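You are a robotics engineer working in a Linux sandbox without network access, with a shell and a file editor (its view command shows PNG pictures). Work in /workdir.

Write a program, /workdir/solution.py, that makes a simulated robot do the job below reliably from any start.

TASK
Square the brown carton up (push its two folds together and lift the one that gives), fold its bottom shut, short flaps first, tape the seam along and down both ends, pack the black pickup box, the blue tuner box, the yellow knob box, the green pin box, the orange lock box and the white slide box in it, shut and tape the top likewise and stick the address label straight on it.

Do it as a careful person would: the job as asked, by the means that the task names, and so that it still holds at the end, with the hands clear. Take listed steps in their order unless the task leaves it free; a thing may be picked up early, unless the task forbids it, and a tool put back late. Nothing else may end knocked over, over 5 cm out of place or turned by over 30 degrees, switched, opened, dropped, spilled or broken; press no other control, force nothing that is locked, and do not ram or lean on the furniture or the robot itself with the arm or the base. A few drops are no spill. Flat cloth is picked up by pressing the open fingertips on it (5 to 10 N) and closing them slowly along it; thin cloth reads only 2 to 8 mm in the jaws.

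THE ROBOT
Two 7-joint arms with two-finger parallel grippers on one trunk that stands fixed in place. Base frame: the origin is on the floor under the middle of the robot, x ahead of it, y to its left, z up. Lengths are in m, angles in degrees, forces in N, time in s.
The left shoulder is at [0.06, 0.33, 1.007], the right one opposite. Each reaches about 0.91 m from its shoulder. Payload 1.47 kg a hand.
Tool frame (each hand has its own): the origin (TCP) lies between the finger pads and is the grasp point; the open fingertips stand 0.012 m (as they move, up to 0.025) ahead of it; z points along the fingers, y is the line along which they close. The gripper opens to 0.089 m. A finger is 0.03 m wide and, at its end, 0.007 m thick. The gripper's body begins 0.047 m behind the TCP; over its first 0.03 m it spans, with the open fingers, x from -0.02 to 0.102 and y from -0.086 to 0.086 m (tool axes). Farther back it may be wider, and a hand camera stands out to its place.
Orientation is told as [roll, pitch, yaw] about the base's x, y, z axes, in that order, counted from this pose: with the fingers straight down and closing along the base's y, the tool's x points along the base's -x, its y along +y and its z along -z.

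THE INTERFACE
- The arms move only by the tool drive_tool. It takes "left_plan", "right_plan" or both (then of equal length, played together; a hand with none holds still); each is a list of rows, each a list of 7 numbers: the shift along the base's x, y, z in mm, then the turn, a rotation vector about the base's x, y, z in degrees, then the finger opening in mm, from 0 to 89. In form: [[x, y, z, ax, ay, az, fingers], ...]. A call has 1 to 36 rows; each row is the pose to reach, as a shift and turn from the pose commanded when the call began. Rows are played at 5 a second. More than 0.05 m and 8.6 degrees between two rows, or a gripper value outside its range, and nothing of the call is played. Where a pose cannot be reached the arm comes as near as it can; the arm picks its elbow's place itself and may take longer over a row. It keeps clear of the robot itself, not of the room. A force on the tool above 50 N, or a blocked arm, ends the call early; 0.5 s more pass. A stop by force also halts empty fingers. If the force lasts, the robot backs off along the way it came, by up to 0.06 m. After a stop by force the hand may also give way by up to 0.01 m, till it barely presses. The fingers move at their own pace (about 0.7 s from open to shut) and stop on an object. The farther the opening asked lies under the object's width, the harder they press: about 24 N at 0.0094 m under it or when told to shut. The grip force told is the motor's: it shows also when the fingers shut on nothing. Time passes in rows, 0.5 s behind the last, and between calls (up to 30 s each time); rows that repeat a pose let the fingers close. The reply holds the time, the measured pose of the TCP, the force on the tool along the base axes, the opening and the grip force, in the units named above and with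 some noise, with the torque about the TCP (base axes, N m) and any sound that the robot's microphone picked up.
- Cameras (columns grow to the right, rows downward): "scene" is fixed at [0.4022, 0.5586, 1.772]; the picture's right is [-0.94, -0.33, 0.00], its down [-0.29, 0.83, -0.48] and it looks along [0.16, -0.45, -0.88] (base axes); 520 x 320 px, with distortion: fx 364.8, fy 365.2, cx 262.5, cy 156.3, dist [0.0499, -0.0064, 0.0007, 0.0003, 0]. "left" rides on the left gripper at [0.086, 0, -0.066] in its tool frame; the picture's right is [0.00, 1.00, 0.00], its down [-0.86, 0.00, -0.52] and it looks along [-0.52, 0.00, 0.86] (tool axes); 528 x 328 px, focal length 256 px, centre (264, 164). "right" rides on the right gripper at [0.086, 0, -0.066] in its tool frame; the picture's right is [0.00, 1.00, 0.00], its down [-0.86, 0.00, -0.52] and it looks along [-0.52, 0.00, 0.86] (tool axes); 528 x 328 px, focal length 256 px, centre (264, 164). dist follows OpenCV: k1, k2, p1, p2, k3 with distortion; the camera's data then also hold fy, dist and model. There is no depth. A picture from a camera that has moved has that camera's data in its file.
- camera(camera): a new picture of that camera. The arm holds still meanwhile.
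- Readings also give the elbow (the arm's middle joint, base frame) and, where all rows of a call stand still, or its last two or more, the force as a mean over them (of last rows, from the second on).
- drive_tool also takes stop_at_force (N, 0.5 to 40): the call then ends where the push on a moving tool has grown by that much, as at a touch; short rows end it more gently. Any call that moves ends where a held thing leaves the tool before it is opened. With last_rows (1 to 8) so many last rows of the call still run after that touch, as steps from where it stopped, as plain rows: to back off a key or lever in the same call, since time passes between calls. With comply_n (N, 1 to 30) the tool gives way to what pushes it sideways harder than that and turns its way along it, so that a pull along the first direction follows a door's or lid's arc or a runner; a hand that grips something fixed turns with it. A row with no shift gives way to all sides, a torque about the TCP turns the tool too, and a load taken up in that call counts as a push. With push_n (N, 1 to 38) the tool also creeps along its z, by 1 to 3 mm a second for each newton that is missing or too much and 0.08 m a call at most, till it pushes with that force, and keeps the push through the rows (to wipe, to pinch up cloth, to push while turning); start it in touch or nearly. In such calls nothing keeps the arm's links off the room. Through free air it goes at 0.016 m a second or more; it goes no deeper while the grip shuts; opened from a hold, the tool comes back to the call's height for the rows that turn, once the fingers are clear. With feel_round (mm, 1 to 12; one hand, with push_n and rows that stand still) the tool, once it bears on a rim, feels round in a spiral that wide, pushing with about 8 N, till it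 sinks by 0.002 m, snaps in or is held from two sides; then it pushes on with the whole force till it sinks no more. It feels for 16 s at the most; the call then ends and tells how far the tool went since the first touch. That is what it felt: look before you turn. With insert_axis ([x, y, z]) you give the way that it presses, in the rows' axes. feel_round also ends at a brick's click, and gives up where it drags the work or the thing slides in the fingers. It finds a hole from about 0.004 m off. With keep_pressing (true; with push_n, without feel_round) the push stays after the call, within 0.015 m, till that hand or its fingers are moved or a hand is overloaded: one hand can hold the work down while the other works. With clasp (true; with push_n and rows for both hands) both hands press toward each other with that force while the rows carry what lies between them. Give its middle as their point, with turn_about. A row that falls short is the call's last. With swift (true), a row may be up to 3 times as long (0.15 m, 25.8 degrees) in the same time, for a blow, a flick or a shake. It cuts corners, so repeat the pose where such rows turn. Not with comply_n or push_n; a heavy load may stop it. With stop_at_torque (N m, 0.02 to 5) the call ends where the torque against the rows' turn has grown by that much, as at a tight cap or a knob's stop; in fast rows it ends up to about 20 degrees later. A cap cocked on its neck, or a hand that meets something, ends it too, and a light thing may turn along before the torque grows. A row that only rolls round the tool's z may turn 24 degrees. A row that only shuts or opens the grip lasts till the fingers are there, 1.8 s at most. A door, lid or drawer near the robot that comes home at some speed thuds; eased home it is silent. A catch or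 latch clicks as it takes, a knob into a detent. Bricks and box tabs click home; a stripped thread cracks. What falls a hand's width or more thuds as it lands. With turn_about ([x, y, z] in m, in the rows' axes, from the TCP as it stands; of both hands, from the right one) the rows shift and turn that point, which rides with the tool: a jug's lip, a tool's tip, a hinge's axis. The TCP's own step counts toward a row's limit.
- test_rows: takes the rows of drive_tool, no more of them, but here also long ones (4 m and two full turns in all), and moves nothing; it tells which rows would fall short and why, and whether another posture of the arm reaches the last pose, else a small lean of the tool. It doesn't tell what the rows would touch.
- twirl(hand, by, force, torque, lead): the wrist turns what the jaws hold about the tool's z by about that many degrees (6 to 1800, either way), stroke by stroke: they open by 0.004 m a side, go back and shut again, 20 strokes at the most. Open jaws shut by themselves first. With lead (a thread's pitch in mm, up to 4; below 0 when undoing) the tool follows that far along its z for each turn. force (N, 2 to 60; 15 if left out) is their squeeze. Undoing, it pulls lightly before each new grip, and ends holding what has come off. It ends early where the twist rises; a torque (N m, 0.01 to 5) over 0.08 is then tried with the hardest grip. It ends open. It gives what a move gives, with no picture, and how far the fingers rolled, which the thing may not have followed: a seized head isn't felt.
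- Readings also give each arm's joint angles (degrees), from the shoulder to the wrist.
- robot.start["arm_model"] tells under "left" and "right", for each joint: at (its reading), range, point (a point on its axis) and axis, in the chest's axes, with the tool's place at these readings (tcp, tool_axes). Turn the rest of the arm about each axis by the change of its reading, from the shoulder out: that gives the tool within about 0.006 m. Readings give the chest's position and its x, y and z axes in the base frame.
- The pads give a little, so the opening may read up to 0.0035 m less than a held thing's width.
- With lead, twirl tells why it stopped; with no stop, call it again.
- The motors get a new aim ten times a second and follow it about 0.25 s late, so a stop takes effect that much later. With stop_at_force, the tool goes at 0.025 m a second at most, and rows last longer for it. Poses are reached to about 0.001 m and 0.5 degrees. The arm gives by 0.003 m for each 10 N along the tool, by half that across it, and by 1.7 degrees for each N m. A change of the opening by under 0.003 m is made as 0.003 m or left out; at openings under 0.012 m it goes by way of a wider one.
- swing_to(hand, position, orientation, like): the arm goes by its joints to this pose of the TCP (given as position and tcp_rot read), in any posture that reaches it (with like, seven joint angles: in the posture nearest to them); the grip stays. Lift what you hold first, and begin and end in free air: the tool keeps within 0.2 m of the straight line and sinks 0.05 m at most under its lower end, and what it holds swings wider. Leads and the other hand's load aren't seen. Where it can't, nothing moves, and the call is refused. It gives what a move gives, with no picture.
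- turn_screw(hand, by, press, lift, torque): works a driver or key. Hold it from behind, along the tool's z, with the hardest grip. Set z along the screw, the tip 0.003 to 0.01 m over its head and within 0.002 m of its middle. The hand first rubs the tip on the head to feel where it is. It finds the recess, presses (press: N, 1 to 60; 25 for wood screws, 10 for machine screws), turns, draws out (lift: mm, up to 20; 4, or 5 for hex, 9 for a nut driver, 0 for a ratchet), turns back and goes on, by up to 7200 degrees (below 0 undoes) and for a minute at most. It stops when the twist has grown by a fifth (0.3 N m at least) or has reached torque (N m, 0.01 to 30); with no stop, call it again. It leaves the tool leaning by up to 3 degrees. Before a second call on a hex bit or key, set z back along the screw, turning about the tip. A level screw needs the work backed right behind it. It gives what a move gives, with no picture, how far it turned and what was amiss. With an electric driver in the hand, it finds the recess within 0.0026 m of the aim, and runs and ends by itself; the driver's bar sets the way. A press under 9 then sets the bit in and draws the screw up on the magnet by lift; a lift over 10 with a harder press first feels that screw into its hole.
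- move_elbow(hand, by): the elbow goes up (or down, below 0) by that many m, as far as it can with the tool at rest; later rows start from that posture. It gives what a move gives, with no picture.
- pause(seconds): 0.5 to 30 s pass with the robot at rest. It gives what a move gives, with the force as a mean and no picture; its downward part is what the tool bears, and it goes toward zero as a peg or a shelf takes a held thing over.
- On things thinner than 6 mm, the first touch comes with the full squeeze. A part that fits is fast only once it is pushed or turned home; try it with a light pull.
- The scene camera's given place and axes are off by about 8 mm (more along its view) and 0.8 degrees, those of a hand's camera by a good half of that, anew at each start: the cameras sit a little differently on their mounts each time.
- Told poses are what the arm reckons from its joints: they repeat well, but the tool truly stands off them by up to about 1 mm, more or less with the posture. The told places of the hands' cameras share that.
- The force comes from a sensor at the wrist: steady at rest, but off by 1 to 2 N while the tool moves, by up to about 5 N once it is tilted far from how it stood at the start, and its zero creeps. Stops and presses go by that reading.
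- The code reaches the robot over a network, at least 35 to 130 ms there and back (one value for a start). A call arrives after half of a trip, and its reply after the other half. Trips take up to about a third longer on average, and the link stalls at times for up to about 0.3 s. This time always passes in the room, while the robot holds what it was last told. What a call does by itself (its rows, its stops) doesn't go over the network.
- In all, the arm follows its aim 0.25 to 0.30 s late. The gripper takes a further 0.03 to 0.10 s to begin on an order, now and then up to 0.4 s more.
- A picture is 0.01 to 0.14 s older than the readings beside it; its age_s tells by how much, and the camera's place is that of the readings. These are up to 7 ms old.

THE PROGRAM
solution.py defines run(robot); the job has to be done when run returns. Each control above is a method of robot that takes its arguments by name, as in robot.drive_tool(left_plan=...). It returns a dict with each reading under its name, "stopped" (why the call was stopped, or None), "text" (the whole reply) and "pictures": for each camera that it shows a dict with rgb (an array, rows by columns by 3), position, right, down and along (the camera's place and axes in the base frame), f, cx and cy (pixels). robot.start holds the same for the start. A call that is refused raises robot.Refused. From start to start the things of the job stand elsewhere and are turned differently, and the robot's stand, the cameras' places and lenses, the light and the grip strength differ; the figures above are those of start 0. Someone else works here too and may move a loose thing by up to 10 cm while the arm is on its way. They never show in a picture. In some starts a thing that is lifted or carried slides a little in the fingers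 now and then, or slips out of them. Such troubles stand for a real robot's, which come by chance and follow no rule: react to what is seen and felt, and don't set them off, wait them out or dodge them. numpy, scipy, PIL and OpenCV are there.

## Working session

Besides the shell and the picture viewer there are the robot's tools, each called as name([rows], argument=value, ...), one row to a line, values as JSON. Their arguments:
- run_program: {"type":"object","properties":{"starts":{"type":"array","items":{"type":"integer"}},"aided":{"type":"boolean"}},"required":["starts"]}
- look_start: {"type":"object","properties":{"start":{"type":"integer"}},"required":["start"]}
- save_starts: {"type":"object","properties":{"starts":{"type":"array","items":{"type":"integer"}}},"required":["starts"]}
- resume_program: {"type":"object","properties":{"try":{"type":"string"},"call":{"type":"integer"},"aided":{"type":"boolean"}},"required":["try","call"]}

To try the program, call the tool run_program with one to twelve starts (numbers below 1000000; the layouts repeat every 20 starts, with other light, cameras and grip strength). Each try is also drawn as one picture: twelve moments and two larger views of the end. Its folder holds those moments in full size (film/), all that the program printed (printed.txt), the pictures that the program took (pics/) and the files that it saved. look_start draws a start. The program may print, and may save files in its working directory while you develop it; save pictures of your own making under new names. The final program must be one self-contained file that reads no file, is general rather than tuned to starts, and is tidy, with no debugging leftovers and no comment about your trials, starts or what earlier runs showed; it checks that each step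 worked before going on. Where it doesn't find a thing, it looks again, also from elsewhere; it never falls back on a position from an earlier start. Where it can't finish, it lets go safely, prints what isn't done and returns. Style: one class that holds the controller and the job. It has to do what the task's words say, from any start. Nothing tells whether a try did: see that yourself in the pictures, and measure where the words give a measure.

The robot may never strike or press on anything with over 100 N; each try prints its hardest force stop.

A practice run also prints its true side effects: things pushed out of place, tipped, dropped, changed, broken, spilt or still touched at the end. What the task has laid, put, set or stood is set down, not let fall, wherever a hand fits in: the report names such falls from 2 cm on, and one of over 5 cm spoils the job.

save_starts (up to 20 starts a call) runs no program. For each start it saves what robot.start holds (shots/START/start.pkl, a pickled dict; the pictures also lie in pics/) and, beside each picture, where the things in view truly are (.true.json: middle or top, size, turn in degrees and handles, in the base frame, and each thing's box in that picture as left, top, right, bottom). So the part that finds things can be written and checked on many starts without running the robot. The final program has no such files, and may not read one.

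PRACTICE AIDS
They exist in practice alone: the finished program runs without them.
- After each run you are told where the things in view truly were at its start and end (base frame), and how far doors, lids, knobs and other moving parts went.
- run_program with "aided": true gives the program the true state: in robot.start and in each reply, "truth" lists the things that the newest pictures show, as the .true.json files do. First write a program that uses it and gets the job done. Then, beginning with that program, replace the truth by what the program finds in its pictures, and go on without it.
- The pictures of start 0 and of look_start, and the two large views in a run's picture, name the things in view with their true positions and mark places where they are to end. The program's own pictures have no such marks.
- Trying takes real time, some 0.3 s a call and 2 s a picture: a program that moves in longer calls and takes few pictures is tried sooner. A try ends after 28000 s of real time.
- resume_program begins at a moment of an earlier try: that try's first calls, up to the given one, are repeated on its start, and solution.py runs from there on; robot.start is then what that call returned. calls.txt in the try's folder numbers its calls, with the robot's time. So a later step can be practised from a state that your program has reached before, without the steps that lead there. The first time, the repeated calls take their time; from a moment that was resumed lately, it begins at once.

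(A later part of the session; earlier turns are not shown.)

```bash
cd /workdir; sed -n 1,340p job.py
```

```text
from eyes import *

FOLD = HALF_LENGTH + HALF_WIDTH - CARD
STRIP, LABEL_SPOT = 0.02, vec(0, -0.03, SHUT)

# Each box: its size, the side that the fingers span, its place in the carton (along, across), the height
# of what it stands on there, and where and how tilted the hand holds it so as to pass between the flaps.
BOXES = {
    'black': ((0.080, 0.045, 0.032), 1, (-0.031, -0.024), 0.006, 0.004, 5),
    'blue': ((0.075, 0.045, 0.030), 1, (0.031, -0.024), 0.006, 0.004, 5),
    'yellow': ((0.052, 0.042, 0.026), 0, (0.0, 0.043), 0.004, -0.005, 26),
    'green': ((0.052, 0.036, 0.022), 0, (0.0, 0.001), 0.039, 0.0, 10),
    'orange': ((0.050, 0.040, 0.026), 0, (0.0, -0.043), 0.039, 0.004, 4),
    'white': ((0.068, 0.030, 0.030), 0, (0.0, 0.044), 0.030, 0.0, 20),
}

# The tape gun, in its own axes: x toward its nose and z along its roller.
GUN_HELD_AT, GUN_HELD_AXES = vec(-0.053, -0.0178, -0.002), frame(vec(sind(46), 0, -cosd(46)), X)
ROLLER, ROLLER_RADIUS = vec(0.140, -0.049, 0), 0.012
# Where the roller's axle passes the carton: beyond its ends, over its top, and at the tape's tails.
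END, TOP, TAIL = OUTER[0] + ROLLER_RADIUS + 0.002, SHUT + ROLLER_RADIUS + 0.005, SHUT - 0.054
GUN_BALLS = [(-.13, -.019, 0, .018), (-.09, -.019, 0, .018), (.014, -.017, 0, .026), (.014, .031, 0, .026),
             (.062, -.017, 0, .026), (.062, .031, 0, .026), (.115, -.03, 0, .026)]
GUN_BLOCKS = {'handle': ((-0.08, -0.019, 0), 0, (0.068, 0.011, 0.017)), 'roll': ((0.038, 0.007, 0), None, (0.053, 0, 0.029)),
              'nose': ((0.09, -0.035, 0), 0, (0.063, 0.027, 0.029))}
GUN_LOAD = [(*(GUN_HELD_AXES.T @ (ball[:3] - GUN_HELD_AT)), ball[3]) for ball in np.array(GUN_BALLS)]


class Job(Eyes):

    # ------------------------------------------------------------ the carton

    def run(self):
        self.survey()
        self.square_up()
        self.stand_up()
        self.shut()
        self.lay_on_side()
        self.set_upright()
        self.bend_long_flaps(10, -85, -30, 8)
        for name in BOXES:
            self.pack(name)
        self.shut()
        self.lay_label(*self.fetch_label())
        self.smooth_label()
        self.park(*HANDS)

    def survey(self):
        self.blocks['bench'] = vec(0.9, 0, TABLE), 0, vec(0.65, 1.0, 0.25)
        pictures = self.survey_pictures()
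        del self.blocks['bench']
        label = self.label = self.find_label(pictures)
        self.blocks['feeder'] = at_height(label + 0.053 * X, TABLE + 0.041), 0, vec(0.06, 0.06, 0.041)
        self.blocks['leaflet'] = at_height(label + vec(0.16, 0.24, 0), TABLE + 0.1), 0, vec(0.06, 0.13, 0.125)
        self.blocks['clutter'] = at_height(label + 0.35 * X, TABLE + 0.05), 0, vec(0.3, 0.7, 0.05)
        self.set_gun(self.find_gun(pictures))
        for name in BOXES:
            self.blocks[name] = self.find_box(name, pictures)
        self.lying, self.taped = True, False
        self.set_carton(self.find_flat_carton(pictures))
        footprints = [corners(centre[None], turn(Z, heading)[None], half[None])
                      for centre, heading, half in (self.blocks[name] for name in (*BOXES, 'carton'))]
        self.bare_table = cv2.convexHull(np.float32(footprints).reshape(-1, 3)[:, :2].copy())
        spot = at_height(label + vec(np.interp(label[0], [0.62, 0.82], [-0.17, -0.225]), -0.135, 0), 0)
        self.work_place = spot, np.interp(label[0], [0.62, 0.8], [-72, -57])

    def set_carton(self, state):
        """Notes how the carton stands, and the room that it takes."""
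        self.state, self.heading = vec(*state), state[2]
        self.along, self.across = level(self.heading), level(self.heading + 90)
        panels = carton_panels(self.lying, self.taped, self.state)
        self.middle, points = panels[0][:4].mean(0), corners(*panels)
        self.blocks['carton'] = bounding_block(points[[0, 1, 2, 3, 8, 9, 10, 11]], self.heading)
        self.blocks['flaps'] = bounding_block(points[4:8], self.heading)

    def see_carton(self, place=None, heading=None, shear=None, short=None, long=None):
        """Looks for the carton, expecting it as last seen but for what is given."""
        state = self.state.copy()
        for index, value in ((slice(0, 2), None if place is None else place[:2]), (2, heading), (3, shear),
                             (slice(4, 6), short), (slice(6, 8), long)):
            if value is not None:
                state[index] = value
        self.set_carton(state)
        self.set_carton(self.find_carton(self.look(self.middle + 0.03 * Z * (not self.lying))))

    def shut(self):
        self.fold_short_flaps()
        self.bend_long_flaps(min(self.state[6:]) - 15, 96, 40, 3)
        self.take_gun()
        self.tape_right_end()
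        self.set_carton([*self.state[:4], 90, 90, 90, 90])
        self.tape_left_end()
        self.put_gun_back()
        self.see_carton()

    def on_carton(self, along, across, up):
        return self.middle + along * self.along + across * self.across + up * Z

    def both(self, pose, values, **options):
        """Plays pose(hand, value) for the values with both hands."""
        return self.play({hand: [pose(hand, value) for value in values] for hand in HANDS}, **options)

    def fold_pose(self, hand, stance, hold, angle=2, squeeze=0.0, up=0.0):
        """Shut fingers against a fold of the lying carton while its walls stand at that angle."""
        (offset, lean), (height, slant) = stance, hold
        height, slant = np.interp(angle, [16, 45], [height, 0]), np.interp(angle, [16, 45], [slant, 0])
        u, a, low = self.along, self.across, TABLE - self.middle[2]
        tilt, lift = np.interp(angle, [35, 85], [2, 52]), np.interp(angle, [45, 85], [0, 0.012])
        if hand == 'left':
            axes = frame(sind(tilt) * u + cosd(tilt) * (sind(lean) * a - cosd(lean) * Z), u)
            corner = self.on_carton(squeeze - FOLD - 0.03 * cosd(tilt), offset, low + 0.0015 + lift + 0.007 * sind(lean))
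        else:
            axes = frame(-sind(slant) * u - cosd(slant) * Z, -u)
            rise = angle - math.degrees(math.asin((0.03 * (sind(tilt) - sind(2)) + lift) / 0.21))
            corner = self.on_carton(FOLD - 0.14 * (1 - cosd(rise)) - squeeze, offset,
                                    low + height - 0.08 * max(squeeze, 0) + 0.14 * (sind(rise) - sind(2)))
        tip = corner - SIDE[hand] * 0.015 * axes[:, 0]
        return tip + up * Z - axes[:, 2] * tip_lead(0), axes, 0

    def square_up(self):
        """Pushes the folds together, lifts the right one and bends the creases past square."""
        self.see_carton()
        holds = [(0.0065, 8), (0.002, 1), (0.008, 8), (0.003, -6)]

        def path(hand, stance):
            return ([self.fold_pose(hand, stance, holds[0], 2, squeeze, up) for squeeze, up in ((-0.008, 0.06), (0, 0))]
                    + [self.fold_pose(hand, stance, holds[0], angle) for angle in (35, 60, 85, 105, 70, 40)])

        def move(stops, **options):
            self.both(lambda hand, stop: self.fold_pose(hand, stance, hold, *stop), stops, **options)

        ways = [{'left': [(offset, lean) for lean in (0, 12, 24)], 'right': [(offset, 0)]} for offset in (-0.01, -0.025, -0.04)]
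        way = min(ways, key=lambda way: self.choose(path, way, carton=0, flaps=0)[0] + ways.index(way))
        stance = self.enter(path, way, carton=0, flaps=0)['left']
        for hold in holds:
            squeeze = self.prise(move)
            if squeeze:
                break
        else:
            move([(2, -0.008, 0.06)])
            raise RuntimeError('the carton does not open')
        move([(angle, np.interp(angle, [16, 40, 85], [squeeze, 0.007, 0])) for angle in (18, 21, *range(25, 106, 5))])
        self.wait(6)
        move([(angle,) for angle in range(100, 34, -5)] + [(35, -0.01), (35, -0.01, 0.1)])
        self.see_carton(self.on_carton(-HALF_WIDTH * (1 - cosd(40)), 0, 0), shear=40)

    def prise(self, move):
        """Squeezes the flat carton and lifts one fold a little. Tells the squeeze if that has opened it, else lets go."""
        def span():
            tips = [self.measured(hand)[0] + tip_lead(0) * self.measured(hand)[1][:, 2] for hand in HANDS]
            return np.linalg.norm(tips[1] - tips[0])

        move([(2, -0.008, 0.012), (2, -0.008, 0.002)], step=0.02, rest=1)
        unloaded, squeeze = self.force('right'), 0
        move([(2, 0)], step=0.003)
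        while (push := (self.force('right') - unloaded) @ self.along) < 30 and squeeze < 0.04:
            squeeze += (34 - push) * 0.00055
            move([(2, squeeze)], step=0.004, rest=1)
        flat = span()
        move([(angle, squeeze) for angle in (4, 6, 8, 10, 12, 14, 16)], rest=1)
        print(f'   square squeeze {1000*squeeze:.0f} push {push:.0f} -> {(self.force("right") - unloaded) @ self.along:.0f} shrink {1000*(flat-span()):.1f}')
        if flat - span() > 0.0016 and (self.force('right') - unloaded) @ self.along > 12:
            return squeeze
        move([(angle, squeeze) for angle in (12, 8, 4, 2)] + [(2, -0.008, 0.002)], step=0.008)
        return None

    def pinch_upright(self, hand, option, shear, to, heading):
        """Poses that pinch the upper long flap of the lying carton and hold it upright with its middle at to."""
        offset, slant, camera = option
        axes = frame(cosd(slant) * self.across + sind(slant) * self.along, camera * self.along)
        pinch = self.on_carton(offset + HALF_WIDTH * cosd(shear), 0.015 - OPEN, HALF_WIDTH * sind(shear)), axes, 0
        poses = [shifted(backed(opened(pinch, 50), 0.07), 0.02 * Z), opened(pinch, 50), pinch]
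        high = at_height(self.middle, TABLE + 0.135)
        for share in np.linspace(0, 1, 5):
            rotation = turn(Z, share * (heading - self.heading)) @ turn(self.along, -90 * share)
            poses.append(carried(pinch, self.middle, rotation, high + share * (to - high)))
        return poses

    def stand_up(self):
        """Stands the half-open carton on its top flaps, and bends its creases past square so that it stays square."""
        (spot, heading), shear = self.work_place, self.state[3]
        to, u, a = at_height(spot, TABLE + OPEN + 0.02), level(heading), level(heading + 90)
        # Once it no longer bears its own weight, the carton springs open a little more.
        sprung = min(shear + 14, 90)

        def side(angle):
            return HALF_WIDTH * (cosd(angle) * u + sind(angle) * a)

        def left_path(hand, option):
            poses = self.pinch_upright(hand, option, shear, to + side(sprung) - side(shear), heading)
            return poses + [shifted(poses[-1], side(135) - side(sprung))]

        def right_path(hand, option):
            offset, tilt, camera = option
            axes = frame(-cosd(tilt) * Z - sind(tilt) * u, camera * u)
            pinch = to + offset * u + (OPEN - 0.015) * Z, axes, 0
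            return [backed(opened(shifted(pinch, -side(sprung)), 54), 0.07)] + [shifted(pinch, -side(angle)) for angle in (sprung, 135)]

        option = self.enter(left_path, {'left': [(-0.045, slant, 1) for slant in (30, 40, 20, 50)] + [(-0.03, 60, 1)]}, carton=0, flaps=0)['left']
        poses = left_path('left', option)
        self.go('left', poses[1], step=0.02)
        self.pinch('left')
        self.go('left', *poses[3:-1], step=0.025, angle=6)
        self.lying = False
        self.set_carton([*to[:2], heading, sprung, 0, 0, 0, 0])
        option = self.enter(right_path, {'right': [(offset, tilt, camera) for offset in (0.05, 0.06) for camera in (1, -1) for tilt in (20, 30, 10, 0)]}, carton=0, flaps=0)
        self.go('right', opened(right_path('right', option['right'])[1], 54), step=0.02)
        self.pinch('right')
        held = dict(self.aim)

        def pose(hand, angle):
            return shifted(held[hand], -SIDE[hand] * (side(angle) - side(sprung)))

        self.both(pose, np.linspace(sprung, 135, 19)[1:])
        self.wait(6)
        self.both(pose, np.linspace(135, 90, 10)[1:])
        self.both(lambda hand, down: shifted(pose(hand, 90), -down * Z), [0.012, 0.028], step=0.006, stop_at_force=4)
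        self.let_go(*HANDS)
        self.see_carton(shear=88)

    def pinch(self, hand):
        self.grip(hand, 0)
        if not 1.5 < self.width(hand) < 7:
            raise RuntimeError(f'the flap is not between the fingers {self.width(hand)}')
        self.busy.add(hand)

    def let_go(self, *hands):
        self.play({hand: [opened(self.aim[hand], 30)] for hand in hands}, rest=3)
        self.busy -= set(hands)
        self.play({hand: [backed(self.aim[hand], 0.07)] for hand in hands}, step=0.02)

    def fold_short_flaps(self):
        """Folds both short flaps in at once, and far past flat, since they spring back."""
        def pose(hand, option, angle, up=0.0):
            tilt, lean, camera = option
            inward = -SIDE[hand] * self.along
            axes = frame(sind(tilt) * inward + sind(lean) * self.across - Z, camera * self.along)
            flap, normal = sind(angle) * inward + cosd(angle) * Z, sind(angle) * Z - cosd(angle) * inward
            point = self.on_carton(0, 0.001 * lean, SHORT_HINGE) - HALF_LENGTH * inward + np.interp(angle, [0, 90], [0.045, 0.036]) * flap
            return shifted(touching(axes, point + CARD / 2 * normal, normal), up * Z)

        def path(hand, option):
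            return [pose(hand, option, -18, 0.06)] + [pose(hand, option, angle) for angle in (-15, 45, 100, 150)]

        chosen = self.enter(path, {'left': [(tilt, lean, camera) for tilt, lean in ((21, 0), (30, 0), (30, 12)) for camera in (1, -1)],
                                   'right': [(tilt, lean, 1) for tilt, lean in ((21, 0), (10, 0), (0, 0), (0, 12))]}, carton=0, flaps=0)
        self.both(lambda hand, angle: pose(hand, chosen[hand], angle), range(-15, 151, 5)[::3])
        self.wait(10)
        self.both(lambda hand, angle: pose(hand, chosen[hand], angle), range(140, 59, -10))
        self.both(lambda hand, up: pose(hand, chosen[hand], 60, up), [0.08])
        self.see_carton(short=85)

    def long_flap_pose(self, hand, option, angle, face, up=0.0):
        """Shut fingers against the outer (1) or inner (-1) face of a long flap; the left hand has the far one."""
        offset, tilt, camera = option
        inward = SIDE[hand] * self.across
        if hand == 'left':
            axes, lean, half = frame(sind(tilt) * self.along - cosd(tilt) * Z, camera * self.across), 0, 0.015
        else:
            axes, lean, half = frame(sind(tilt) * self.across - cosd(tilt) * Z, camera * self.along), -tilt, 0.007
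        slope = angle if (angle - lean) * face > 0 else lean
        normal = face * (sind(slope) * Z - cosd(slope) * inward)
        edge = self.on_carton(offset, 0, LONG_HINGE) - HALF_WIDTH * inward + FLAP * (sind(angle) * inward + cosd(angle) * Z)
        depth = 0.02 + half * abs(sind(slope - lean))
        return shifted(touching(axes, edge - depth * (sind(slope) * inward + cosd(slope) * Z) + CARD / 2 * normal, normal), up * Z)

    def bend_long_flaps(self, first, last, rest, hold):
        """Pushes both long flaps from the first angle to the last at once, and lets them back to about rest."""
        face = np.sign(last - first)

        def path(hand, option):
            return ([self.long_flap_pose(hand, option, first, face, 0.06)]
                    + [self.long_flap_pose(hand, option, angle, face) for angle in np.linspace(first, last, 4)])

        def pose(hand, angle, up=0.0):
            return self.long_flap_pose(hand, chosen[hand], angle, face, up)

        chosen = self.enter(path, {'left': [(-0.03, tilt, camera) for tilt in (30, 40, 20) for camera in (1, -1)],
                                   'right': [(-0.03, tilt, camera) for tilt in (35, 25) for camera in (1, -1)]}, carton=0, flaps=0)
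        self.both(pose, np.linspace(first, last, 20), step=0.02)
        self.wait(hold)
        self.both(pose, np.linspace(last, rest, 8)[1:])
        self.both(lambda hand, up: pose(hand, rest, up), [0.07])
        self.see_carton(long=0.55 * last)

    # ------------------------------------------------------------ the tape

    def press(self, hand, direction, force, unloaded, give):
        """Goes on along direction, by give per missing newton, until the hand pushes with that force. Tells how far."""
        gone = 0
        for _ in range(8):
            missing = force + (self.force(hand) - unloaded) @ direction
            if abs(missing) < 0.17 * force:
                return gone
            by = np.clip(missing * give, -0.005, 0.005)
            self.shift(hand, by * direction, rest=1)
            gone += by
        raise RuntimeError('the hand finds nothing to press on')

    def gun_pose(self, roller, lean):
        """The right hand's pose with the roller there and the handle leaning toward the carton's left end."""
        nose, spindle = sind(lean) * self.along - cosd(lean) * Z, -self.across
        axes = np.column_stack([nose, np.cross(spindle, nose), spindle])
        return roller + axes @ (GUN_HELD_AT - ROLLER), axes @ GUN_HELD_AXES, 0

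    def roller_poses(self, stops, lean):
        return [self.gun_pose(self.on_carton(along, 0, up), lean) for along, up in stops]

    def tape_right_end(self):
        """Rolls tape up the right end and onto the seam, while the left hand holds the long flaps down."""
        u = self.along

        def hold(option, up, opening=40):
            tilt, camera = option
            return touching(frame(sind(tilt) * u - cosd(tilt) * Z, camera * u), self.on_carton(-0.065, 0, SHUT + up), Z, opening)

        def path(hand, option):
            if hand == 'left':
                return [hold(option, 0.08, 60), *[hold(option, 0)] * 3, hold(option, 0.06)]
            return self.roller_poses([(END + 0.04, TAIL + 0.06), (END, TAIL), (END, TOP), (0.03, TOP), (0.04, TOP + 0.05)], 0)

        option = self.enter(path, {'left': [(tilt, camera) for camera in (1, -1) for tilt in (30, 40, 20)], 'right': [0]}, carton=0, flaps=0)['left']
        self.check_gun()
        self.go('left', hold(option, 0.05, 60), rest=2)
        bare = self.force('left')
        self.go('left', hold(option, -0.002), step=0.005)
        self.press('left', -Z, 11, bare, 0.0005)
        self.go('right', *self.roller_poses([(END + 0.02, TAIL)], 0), step=0.015, rest=2)
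        unloaded = self.force('right')
        self.go('right', *self.roller_poses([(END, TAIL)], 0), step=0.006)
        depth = self.roll((END, TAIL), (END, SHUT - 0.005), 0, -u, 5.5, unloaded, self.press('right', -u, 5.5, unloaded, 0.0015))
        corner = [(END - depth, SHUT + 0.004), (OUTER[0] - 0.002, SHUT + 0.013), (OUTER[0] - 0.005, TOP + 0.003), (OUTER[0] - 0.007, TOP)]
        self.go('right', *self.roller_poses(corner, 0), step=0.003)
        self.roll(corner[-1], (0.03, TOP), 0, -Z, 8, unloaded, self.press('right', -Z, 8, unloaded, 0.0005))
        self.play({'left': path('left', option)[-1:], 'right': path('right', 0)[-1:]}, step=0.015)

    def tape_left_end(self):
        """Rolls tape on along the seam and down the left end, while the left hand pins the carton to the table."""
        u, a = self.along, self.across
```

```bash
cd /workdir; sed -n 340,662p job.py
```

```text
        def pin(option, up):
            along, *slant = option
            return touching(frame(slant[0] * u - slant[1] * a - Z, a), self.on_carton(along, 0.06, SHUT + up), Z)

        def path(hand, option):
            if hand == 'left':
                return [pin(option, 0.05), *[pin(option, 0)] * 5]
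            return self.roller_poses([(0.045, TOP + 0.04), (0.045, TOP), (-END, TOP), (-END, TAIL), (-END - 0.02, TAIL), (-END - 0.02, TOP + 0.04)], option)

        pins = [(along, *slant) for along in (-0.06, -0.01) for slant in ((0.5, 0.7), (0.7, 0.5), (0.3, 0.7), (1, 0.3), (0.8, 0.9))]
        chosen = self.enter(path, {'left': pins, 'right': [60, 55, 65]}, carton=0, flaps=0)
        lean = chosen['right']
        self.check_gun()
        self.play({'left': [pin(chosen['left'], 0.012)], 'right': self.roller_poses([(0.045, TOP + 0.012)], lean)}, step=0.015, rest=2)
        bare, unloaded = self.force('left'), self.force('right')
        self.play({'left': [pin(chosen['left'], -0.003)], 'right': self.roller_poses([(0.045, TOP - 0.005)], lean)}, step=0.004)
        self.press('left', -Z, 15, bare, 0.0005)
        depth = self.roll((0.045, TOP), (-OUTER[0], TOP), lean, -Z, 6, unloaded, 0.005 + self.press('right', -Z, 6, unloaded, 0.0012))
        corner = [(-OUTER[0] - (END - OUTER[0] - 0.005) * sind(angle), SHUT + (TOP - SHUT - depth) * cosd(angle)) for angle in (30, 60, 90)]
        self.go('right', *self.roller_poses(corner + [(0.005 - END, SHUT - 0.008)], lean), step=0.004)
        self.roll((-END, SHUT - 0.008), (-END, TAIL), lean, u, 6, unloaded, 0.005 + self.press('right', u, 6, unloaded, 0.0008))
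        self.go('right', *path('right', lean)[-2:], step=0.012)
        self.go('left', pin(chosen['left'], 0.05), step=0.015)

    def roll(self, first, last, lean, direction, force, unloaded, depth):
        """Rolls from first to last (along, up), pressed in by depth, which is kept such that it gives the force."""
        for along, up in np.linspace(first, last, math.ceil(math.dist(first, last) / 0.026) + 1)[1:]:
            self.go('right', self.gun_pose(self.on_carton(along, 0, up) + depth * direction, lean), step=0.006, rest=1)
            push = (unloaded - self.force('right')) @ direction
            print(f'[{1000*along:.0f},{1000*up:.0f} d{1000*depth:.0f} {push:.0f}N{"*" * ("heard: rip" in self.reply["text"])}]', end=' ')
            depth += self.press('right', direction, force, unloaded, 0.0007)
        return depth

    def set_gun(self, gun):
        """Notes where the tape gun lies, as centre and heading, and the room that it takes."""
        self.gun = gun
        for name, (centre, heading, half) in GUN_BLOCKS.items():
            self.blocks[name] = gun[0] + turn(Z, gun[1]) @ centre, heading if heading is None else gun[1], vec(*half)

    def gun_grasp(self, tilt):
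        centre, heading = self.gun
        nose = level(heading)
        return centre + turn(Z, heading) @ vec(-0.052, -0.019, 0.001), frame(sind(tilt) * nose - cosd(tilt) * Z, nose), 45

    def take_gun(self):
        self.set_gun(self.find_gun(self.look(self.gun[0], hands=['right'])))
        self.enter(lambda hand, _: [shifted(self.gun_grasp(42), 0.1 * Z), self.gun_grasp(42)], {'right': [0]}, **dict.fromkeys(GUN_BLOCKS, 0))
        self.set_gun(self.find_gun(self.pictures('right', 'scene')))
        self.go('right', self.gun_grasp(42), step=0.02)
        self.grip('right', 0)
        self.busy.add('right')
        self.shift('right', 0.15 * Z, step=0.015)
        self.check_gun()
        for name in GUN_BLOCKS:
            del self.blocks[name]
        self.load['right'] = GUN_LOAD

    def put_gun_back(self):
        centre, heading = self.gun
        axes = turn(Z, heading)
        down = centre + axes @ GUN_HELD_AT, axes @ GUN_HELD_AXES, 0
        self.enter(lambda hand, _: [shifted(down, 0.12 * Z), shifted(down, 0.02 * Z)], {'right': [0]})
        self.go('right', shifted(down, 0.02 * Z), step=0.02)
        self.go('right', shifted(down, -0.01 * Z), step=0.004, stop_at_force=5)
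        self.grip('right', 45)
        self.load['right'] = ()
        self.busy.discard('right')
        self.set_gun(self.gun)
        self.go('right', shifted(backed(self.aim['right'], 0.04), 0.08 * Z))

    # ------------------------------------------------------------ turning the carton over

    def lay_on_side(self):
        """Clasps the carton's ends and lays it down with its shut bottom away from the robot."""
        u, a, pivot, heading = self.along, self.across, self.on_carton(0, 0, 0.006), -90
        to = at_height(self.work_place[0] + 0.035 * level(heading + 90), TABLE + OUTER[1])

        def path(hand, option, gap=-0.006):
            swing, tilt = option
            inward = -SIDE[hand] * u
            axes = frame(cosd(tilt) * (sind(swing) * a - cosd(swing) * Z) + sind(tilt) * inward, -inward)
            clasp = touching(axes, pivot - (OUTER[0] + gap) * inward, -inward, 50)
            poses = [shifted(clasp, 0.03 * Z - 0.04 * inward), shifted(clasp, -0.012 * inward), clasp]
            for share in np.linspace(0, 1, 5):
                rotation = turn(Z, share * (heading - self.heading)) @ turn(u, -90 * share)
                poses.append(carried(clasp, pivot, rotation, at_height(pivot + share * (to - pivot), pivot[2] + 0.04)))
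            down = carried(clasp, pivot, rotation, to)
            clear = shifted(down, 0.025 * SIDE[hand] * level(heading))
            return poses + [down, clear, shifted(clear, 0.1 * Z)]

        options = [(swing, tilt) for tilt in (30, 20) for swing in (55, 70, 40, 85, 100)]
        chosen = self.enter(path, {'left': options, 'right': options}, carton=0, flaps=0)
        poses = {hand: path(hand, chosen[hand]) for hand in HANDS}
        for first, last, step in ((1, 2, 0.02), (2, 3, 0.003), (3, 8, 0.015), (8, 9, 0.008), (9, 11, 0.015)):
            self.play({hand: poses[hand][first:last] for hand in HANDS}, step=step, angle=6)
        self.lying = self.taped = True
        self.see_carton(to - 0.006 * level(heading + 90), heading, 90, 0, 0)

    def set_upright(self):
        """Takes the lying carton by its upper long flap and stands it on its bottom."""
        spot, heading = self.work_place
        for _ in range(11):
            if np.linalg.norm((spot - 0.005 * Y - SHOULDER['left'])[:2]) < 0.795:
                spot = spot - 0.005 * Y
        to = at_height(spot, TABLE + SHUT + 0.05)

        def path(hand, option):
            poses = self.pinch_upright(hand, option, 90, to, heading)
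            return poses + [shifted(poses[-1], -0.035 * Z)]

        ways = {'right': [(0, slant, camera) for slant in (0, -20, 20, -40) for camera in (1, -1)],
                'left': [(-0.02, slant, camera) for slant in (30, 45, 15) for camera in (1, -1)]}
        hand = min(ways, key=lambda hand: self.choose(path, {hand: ways[hand]}, carton=0, flaps=0)[0])
        poses = path(hand, self.enter(path, {hand: ways[hand]}, carton=0, flaps=0)[hand])
        self.go(hand, poses[1], step=0.02)
        self.pinch(hand)
        self.go(hand, *poses[3:], step=0.025, angle=6)
        self.shift(hand, -0.03 * Z, step=0.005, stop_at_force=4)
        self.let_go(hand)
        self.lying = False
        self.see_carton(spot, heading)

    # ------------------------------------------------------------ packing

    def box_grasp(self, block, span, side, tilt, offset=0.0):
        """The pose that holds a box across one of its two level axes, with the camera on either side."""
        centre, heading, half = block
        camera = side * level(heading + 90 * (1 - span))
        axes, width = frame(sind(tilt) * camera - cosd(tilt) * Z, camera), 2000 * half[span]
        return centre + offset * camera + (half[2] - 0.014) * Z - axes[:, 2] * tip_lead(width), axes, width

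    def carrying_path(self, block, grasp, margin, to, rotation, height):
        """Poses that take up a box, carry it at that height and set it down, turned, with its centre at to."""
        place, wide = carried(grasp, block[0], turn(Z, rotation), to), min(89, grasp[2] + margin)
        start, end = shifted(grasp, height * Z), shifted(place, (height + block[0][2] - to[2]) * Z)
        return [opened(backed(grasp, 0.07), wide), opened(grasp, wide),
                *[between(start, end, share) for share in np.linspace(0, 1, 5)], place]

    def packing_path(self, name, block, side, margin):
        _, span, slot, floor, offset, tilt = BOXES[name]
        grasp = self.box_grasp(block, span, side, tilt, offset)
        to = at_height(self.on_carton(*slot, 0), TABLE + floor + block[2][2])
        return self.carrying_path(block, grasp, margin, to, heading_of(self.across) - heading_of(grasp[1][:, 0]), 0.185)

    def best_hand(self, name, path, options, **touched):
        """The lowest cost at which a hand can take the box along the path, and that hand."""
        return min((self.choose(path, {hand: options}, **touched, **{name: 0})[0], hand) for hand in HANDS)

    def packing_way(self, name, block):
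        def path(hand, option):
            return self.packing_path(name, block, *option)

        options = [(side, margin) for margin in (20, 11) for side in (1, -1)]
        return *self.best_hand(name, path, options, carton=2, flaps=2), path, options, dict(carton=2, flaps=2)

    def moving_way(self, name):
        """The way to move a box that no hand can pack from where it is to a free spot from which one can."""
        block = self.blocks[name]
        others = [other for key, other in self.blocks.items() if key != name]
        footprint = np.array([(x, y, 0) for x in np.linspace(-1, 1, 5) for y in (-1, 0, 1)]) * block[2]
        low, high = self.bare_table[:, 0].min(0), self.bare_table[:, 0].max(0)
        places = [(vec(x, y, block[0][2]), block[1] + rotation, block[2])
                  for x in np.arange(low[0], high[0], 0.025) for y in np.arange(low[1], high[1], 0.025)
                  if cv2.pointPolygonTest(self.bare_table, (x, y), True) > 0.025 for rotation in (0, 45, -45, 90)]

        def merit(place):
            points = np.pad(place[0] + footprint @ turn(Z, place[1]).T, ((0, 0), (0, 1)))
            room = min(block_gap(points, other) for other in others)
            reach = max(np.linalg.norm((place[0] - SHOULDER[hand])[:2]) for hand in HANDS)
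            return min(room, 0.04) + min(block_gap(points, self.blocks['carton']), 0.11) / 3 - max(reach, 0.62) / 5 - (room < 0.006)

        best = None
        for place in sorted(places, key=merit, reverse=True)[:90:3]:
            def path(hand, option, place=place):
                span, side, tilt, margin = option
                return self.carrying_path(block, self.box_grasp(block, span, side, tilt), margin, place[0], place[1] - block[1], 0.05)

            options = [(span, side, tilt, margin) for tilt, margin in ((20, 18), (40, 18), (0, 12), (55, 12))
                       for span in (1, 0) for side in (1, -1) if block[2][span] < 0.039]
            cost = self.packing_way(name, place)[0] if merit(place) > -0.5 else 99
            if cost < 6:
                moving, hand = self.best_hand(name, path, options)
                if best is None or cost + moving < best[0]:
                    best = cost + moving, hand, path, options, {}
                if best[0] < 5:
                    break
        return best

    def pack(self, name):
        self.blocks[name] = self.find_box(name, self.look(self.blocks[name][0]))
        way = self.packing_way(name, self.blocks[name])
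        if way[0] > 6:
            moving = self.moving_way(name)
            print(f'   {name}: direct {way[0]:.1f}, relay', moving and (round(moving[0], 1), moving[1]))
            if moving and moving[0] < way[0]:
                self.carry(name, *moving[1:])
                way = self.packing_way(name, self.blocks[name])
        self.carry(name, *way[1:])
        self.find_box(name, self.pictures(way[1]))
        del self.blocks[name]

    def carry(self, name, hand, path, options, touched):
        poses = path(hand, self.enter(path, {hand: options}, **touched, **{name: 0})[hand])
        self.find_box(name, self.pictures(hand, 'scene'))
        width = poses[-1][2]
        self.go(hand, poses[1], step=0.02)
        self.grip(hand, width - 10)
        self.busy.add(hand)
        poses = [opened(pose, width - 10) for pose in poses]
        self.go(hand, *poses[2:-1], step=0.025)
        self.go(hand, shifted(poses[-1], 0.012 * Z), step=0.02)
        self.go(hand, shifted(poses[-1], -0.008 * Z), step=0.003, stop_at_force=3)
        self.busy.discard(hand)
        self.grip(hand, width + 7)
        self.go(hand, opened(poses[-2], width + 7), step=0.02)
        centre, heading, half = self.blocks[name]
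        rotation = poses[-1][1] @ poses[1][1].T
        self.blocks[name] = poses[-1][0] + rotation @ (centre - poses[1][0]), heading + heading_of(rotation[:, 0]), half

    # ------------------------------------------------------------ the label

    def label_pinch(self, hinge, option):
        """The pose that pinches the strip of the label that hangs over the feeder's lip, up to the hinge."""
        swing, offset, camera = option
        strip = turn(Y, 15)
        axes = strip @ frame(level(swing), camera * level(swing + 90))
        tip = hinge + strip @ vec(-0.0015 - 0.015 * abs(sind(swing)), offset, 0)
        return tip - tip_lead(0) * axes[:, 2], axes, 0

    def laying_path(self, hand, pinch, hinge, spot):
        """Poses that set the far edge of the label on the carton and unroll the rest of it about that edge."""
        toward = -SIDE[hand] * self.along
        rotation = turn(Z, heading_of(toward)) @ turn(Y, 35)
        edge = spot + 1.5 * STRIP * toward
        arc = [edge + 1.97 * STRIP * (sind(angle) * Z - cosd(angle) * toward) for angle in (50, 40, 30, 20, 11)]
        return [carried(pinch, hinge, rotation, point) for point in [arc[0] + 0.05 * Z] + arc]

    def take_label(self, hand, pinch):
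        """Pinches the label a little above its plane and tries it with a light pull, until it leaves its backing."""
        for _ in range(60):
            nudge = vec(self.random.uniform(-0.001, 0.001), 0, self.random.uniform(0.0025, 0.0048))
            grasp = shifted(pinch, nudge)
            for _ in range(2):
                self.resync(hand)
                self.go(hand, opened(grasp, 24), step=0.01, rest=2)
            unloaded = self.force(hand)
            self.grip(hand, 0)
            free = abs(self.force(hand) - unloaded)[2] < 1.5
            for by in (0.0015, 0.0025):
                if free:
                    self.shift(hand, -by * X, rest=2)
                    free = abs(self.force(hand) - unloaded)[0] < 1
            print(f'{(1000 * nudge[::2]).round(1)} w{self.width(hand):.1f}', end=' ')
            if free:
                return nudge
            self.go(hand, grasp)
            self.grip(hand, 24)
        raise RuntimeError('the label does not come off its backing')

    def fetch_label(self):
        """Takes the label off the feeder. Tells the hand, and its pose when the hinge was on the feeder."""
        def path(hand, option):
            pinch = self.label_pinch(self.label - STRIP / 2 * X, option)
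            return [opened(backed(pinch, 0.05), 24), opened(pinch, 24), shifted(pinch, vec(-0.03, 0, 0.08))]

        options = [(swing, offset, camera) for swing, offset in ((0, 0), (0, 0.015), (-15, 0.015), (-30, 0.02), (15, -0.015)) for camera in (1, -1)]
        hand = min(HANDS, key=lambda hand: self.choose(path, {hand: options}, feeder=0)[0])
        pinch = self.label_pinch(self.label - STRIP / 2 * X, self.enter(path, {hand: options}, feeder=0)[hand])
        pinch = shifted(pinch, self.take_label(hand, pinch) * X)
        self.busy.add(hand)
        self.shift(hand, vec(-0.02, 0, 0.02), step=0.005)
        self.shift(hand, vec(-0.01, 0, 0.06), step=0.015)
        return hand, pinch

    def lay_label(self, hand, pinch):
        """Lays the label on the carton, and pins it there with the other hand while the fingers come off its glue."""
        other, toward, spot = HANDS[hand == 'left'], -SIDE[hand] * self.along, self.on_carton(*LABEL_SPOT)
        poses = self.laying_path(hand, pinch, self.label - STRIP / 2 * X, spot)

        def pin(option, up):
            tilt, camera = option
            axes = frame(-sind(tilt) * toward - cosd(tilt) * Z, camera * self.across)
            return touching(axes, spot + (0.018 - 0.007 * cosd(tilt) + 0.3 * up) * toward + up * Z, Z)

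        def path(which, option):
            return poses if which == hand else [pin(option, 0.07)] * 5 + [pin(option, 0)]

        option = self.enter(path, {hand: [0], other: [(tilt, camera) for tilt in (40, 50) for camera in (1, -1)]}, carton=0, flaps=0)[other]
        self.go(hand, poses[1], step=0.01)
        self.go(hand, *poses[2:], step=0.004, rest=1)
        self.go(other, pin(option, 0.012), step=0.015, rest=2)
        unloaded = self.force(other)
        self.go(other, pin(option, 0), step=0.003)
        self.press(other, -Z, 8, unloaded, 0.0005)
        self.wait(2)
        self.grip(hand, 8)
        self.busy.discard(hand)
        self.go(hand, backed(self.aim[hand], 0.028), step=0.003)
        self.go(hand, backed(self.aim[hand], 0.06))
        self.go(other, pin(option, 0.07), step=0.015)

    def smooth_label(self):
        """Presses the label down all over with upright fingertips."""
        def dab(option, along, across, up):
            tilt, camera = option
            axes = frame(sind(tilt) * self.along - cosd(tilt) * Z, camera * self.across)
            return touching(axes, self.on_carton(*vec(along, across, up) + LABEL_SPOT), Z)

        def path(hand, option):
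            return [dab(option, 0, 0, 0.05), dab(option, -0.022, 0.02, 0), dab(option, 0.022, -0.02, 0)]

        options = [(tilt, camera) for tilt in (0, 8, -8) for camera in (1, -1)]
        hand = min(HANDS, key=lambda hand: self.choose(path, {hand: options}, carton=0, flaps=0)[0])
        option = self.enter(path, {hand: options}, carton=0, flaps=0)[hand]
        unloaded = self.force(hand)
        for along in (0, 0.011, -0.011, 0.022, -0.022):
            for across in (0.02, -0.02):
                self.go(hand, dab(option, along, across, 0.025), step=0.015)
                self.go(hand, dab(option, along, across, -0.002), step=0.005)
                self.press(hand, -Z, 8, unloaded, 0.0004)
                self.wait(1)
                self.shift(hand, 0.028 * Z, step=0.015)
```

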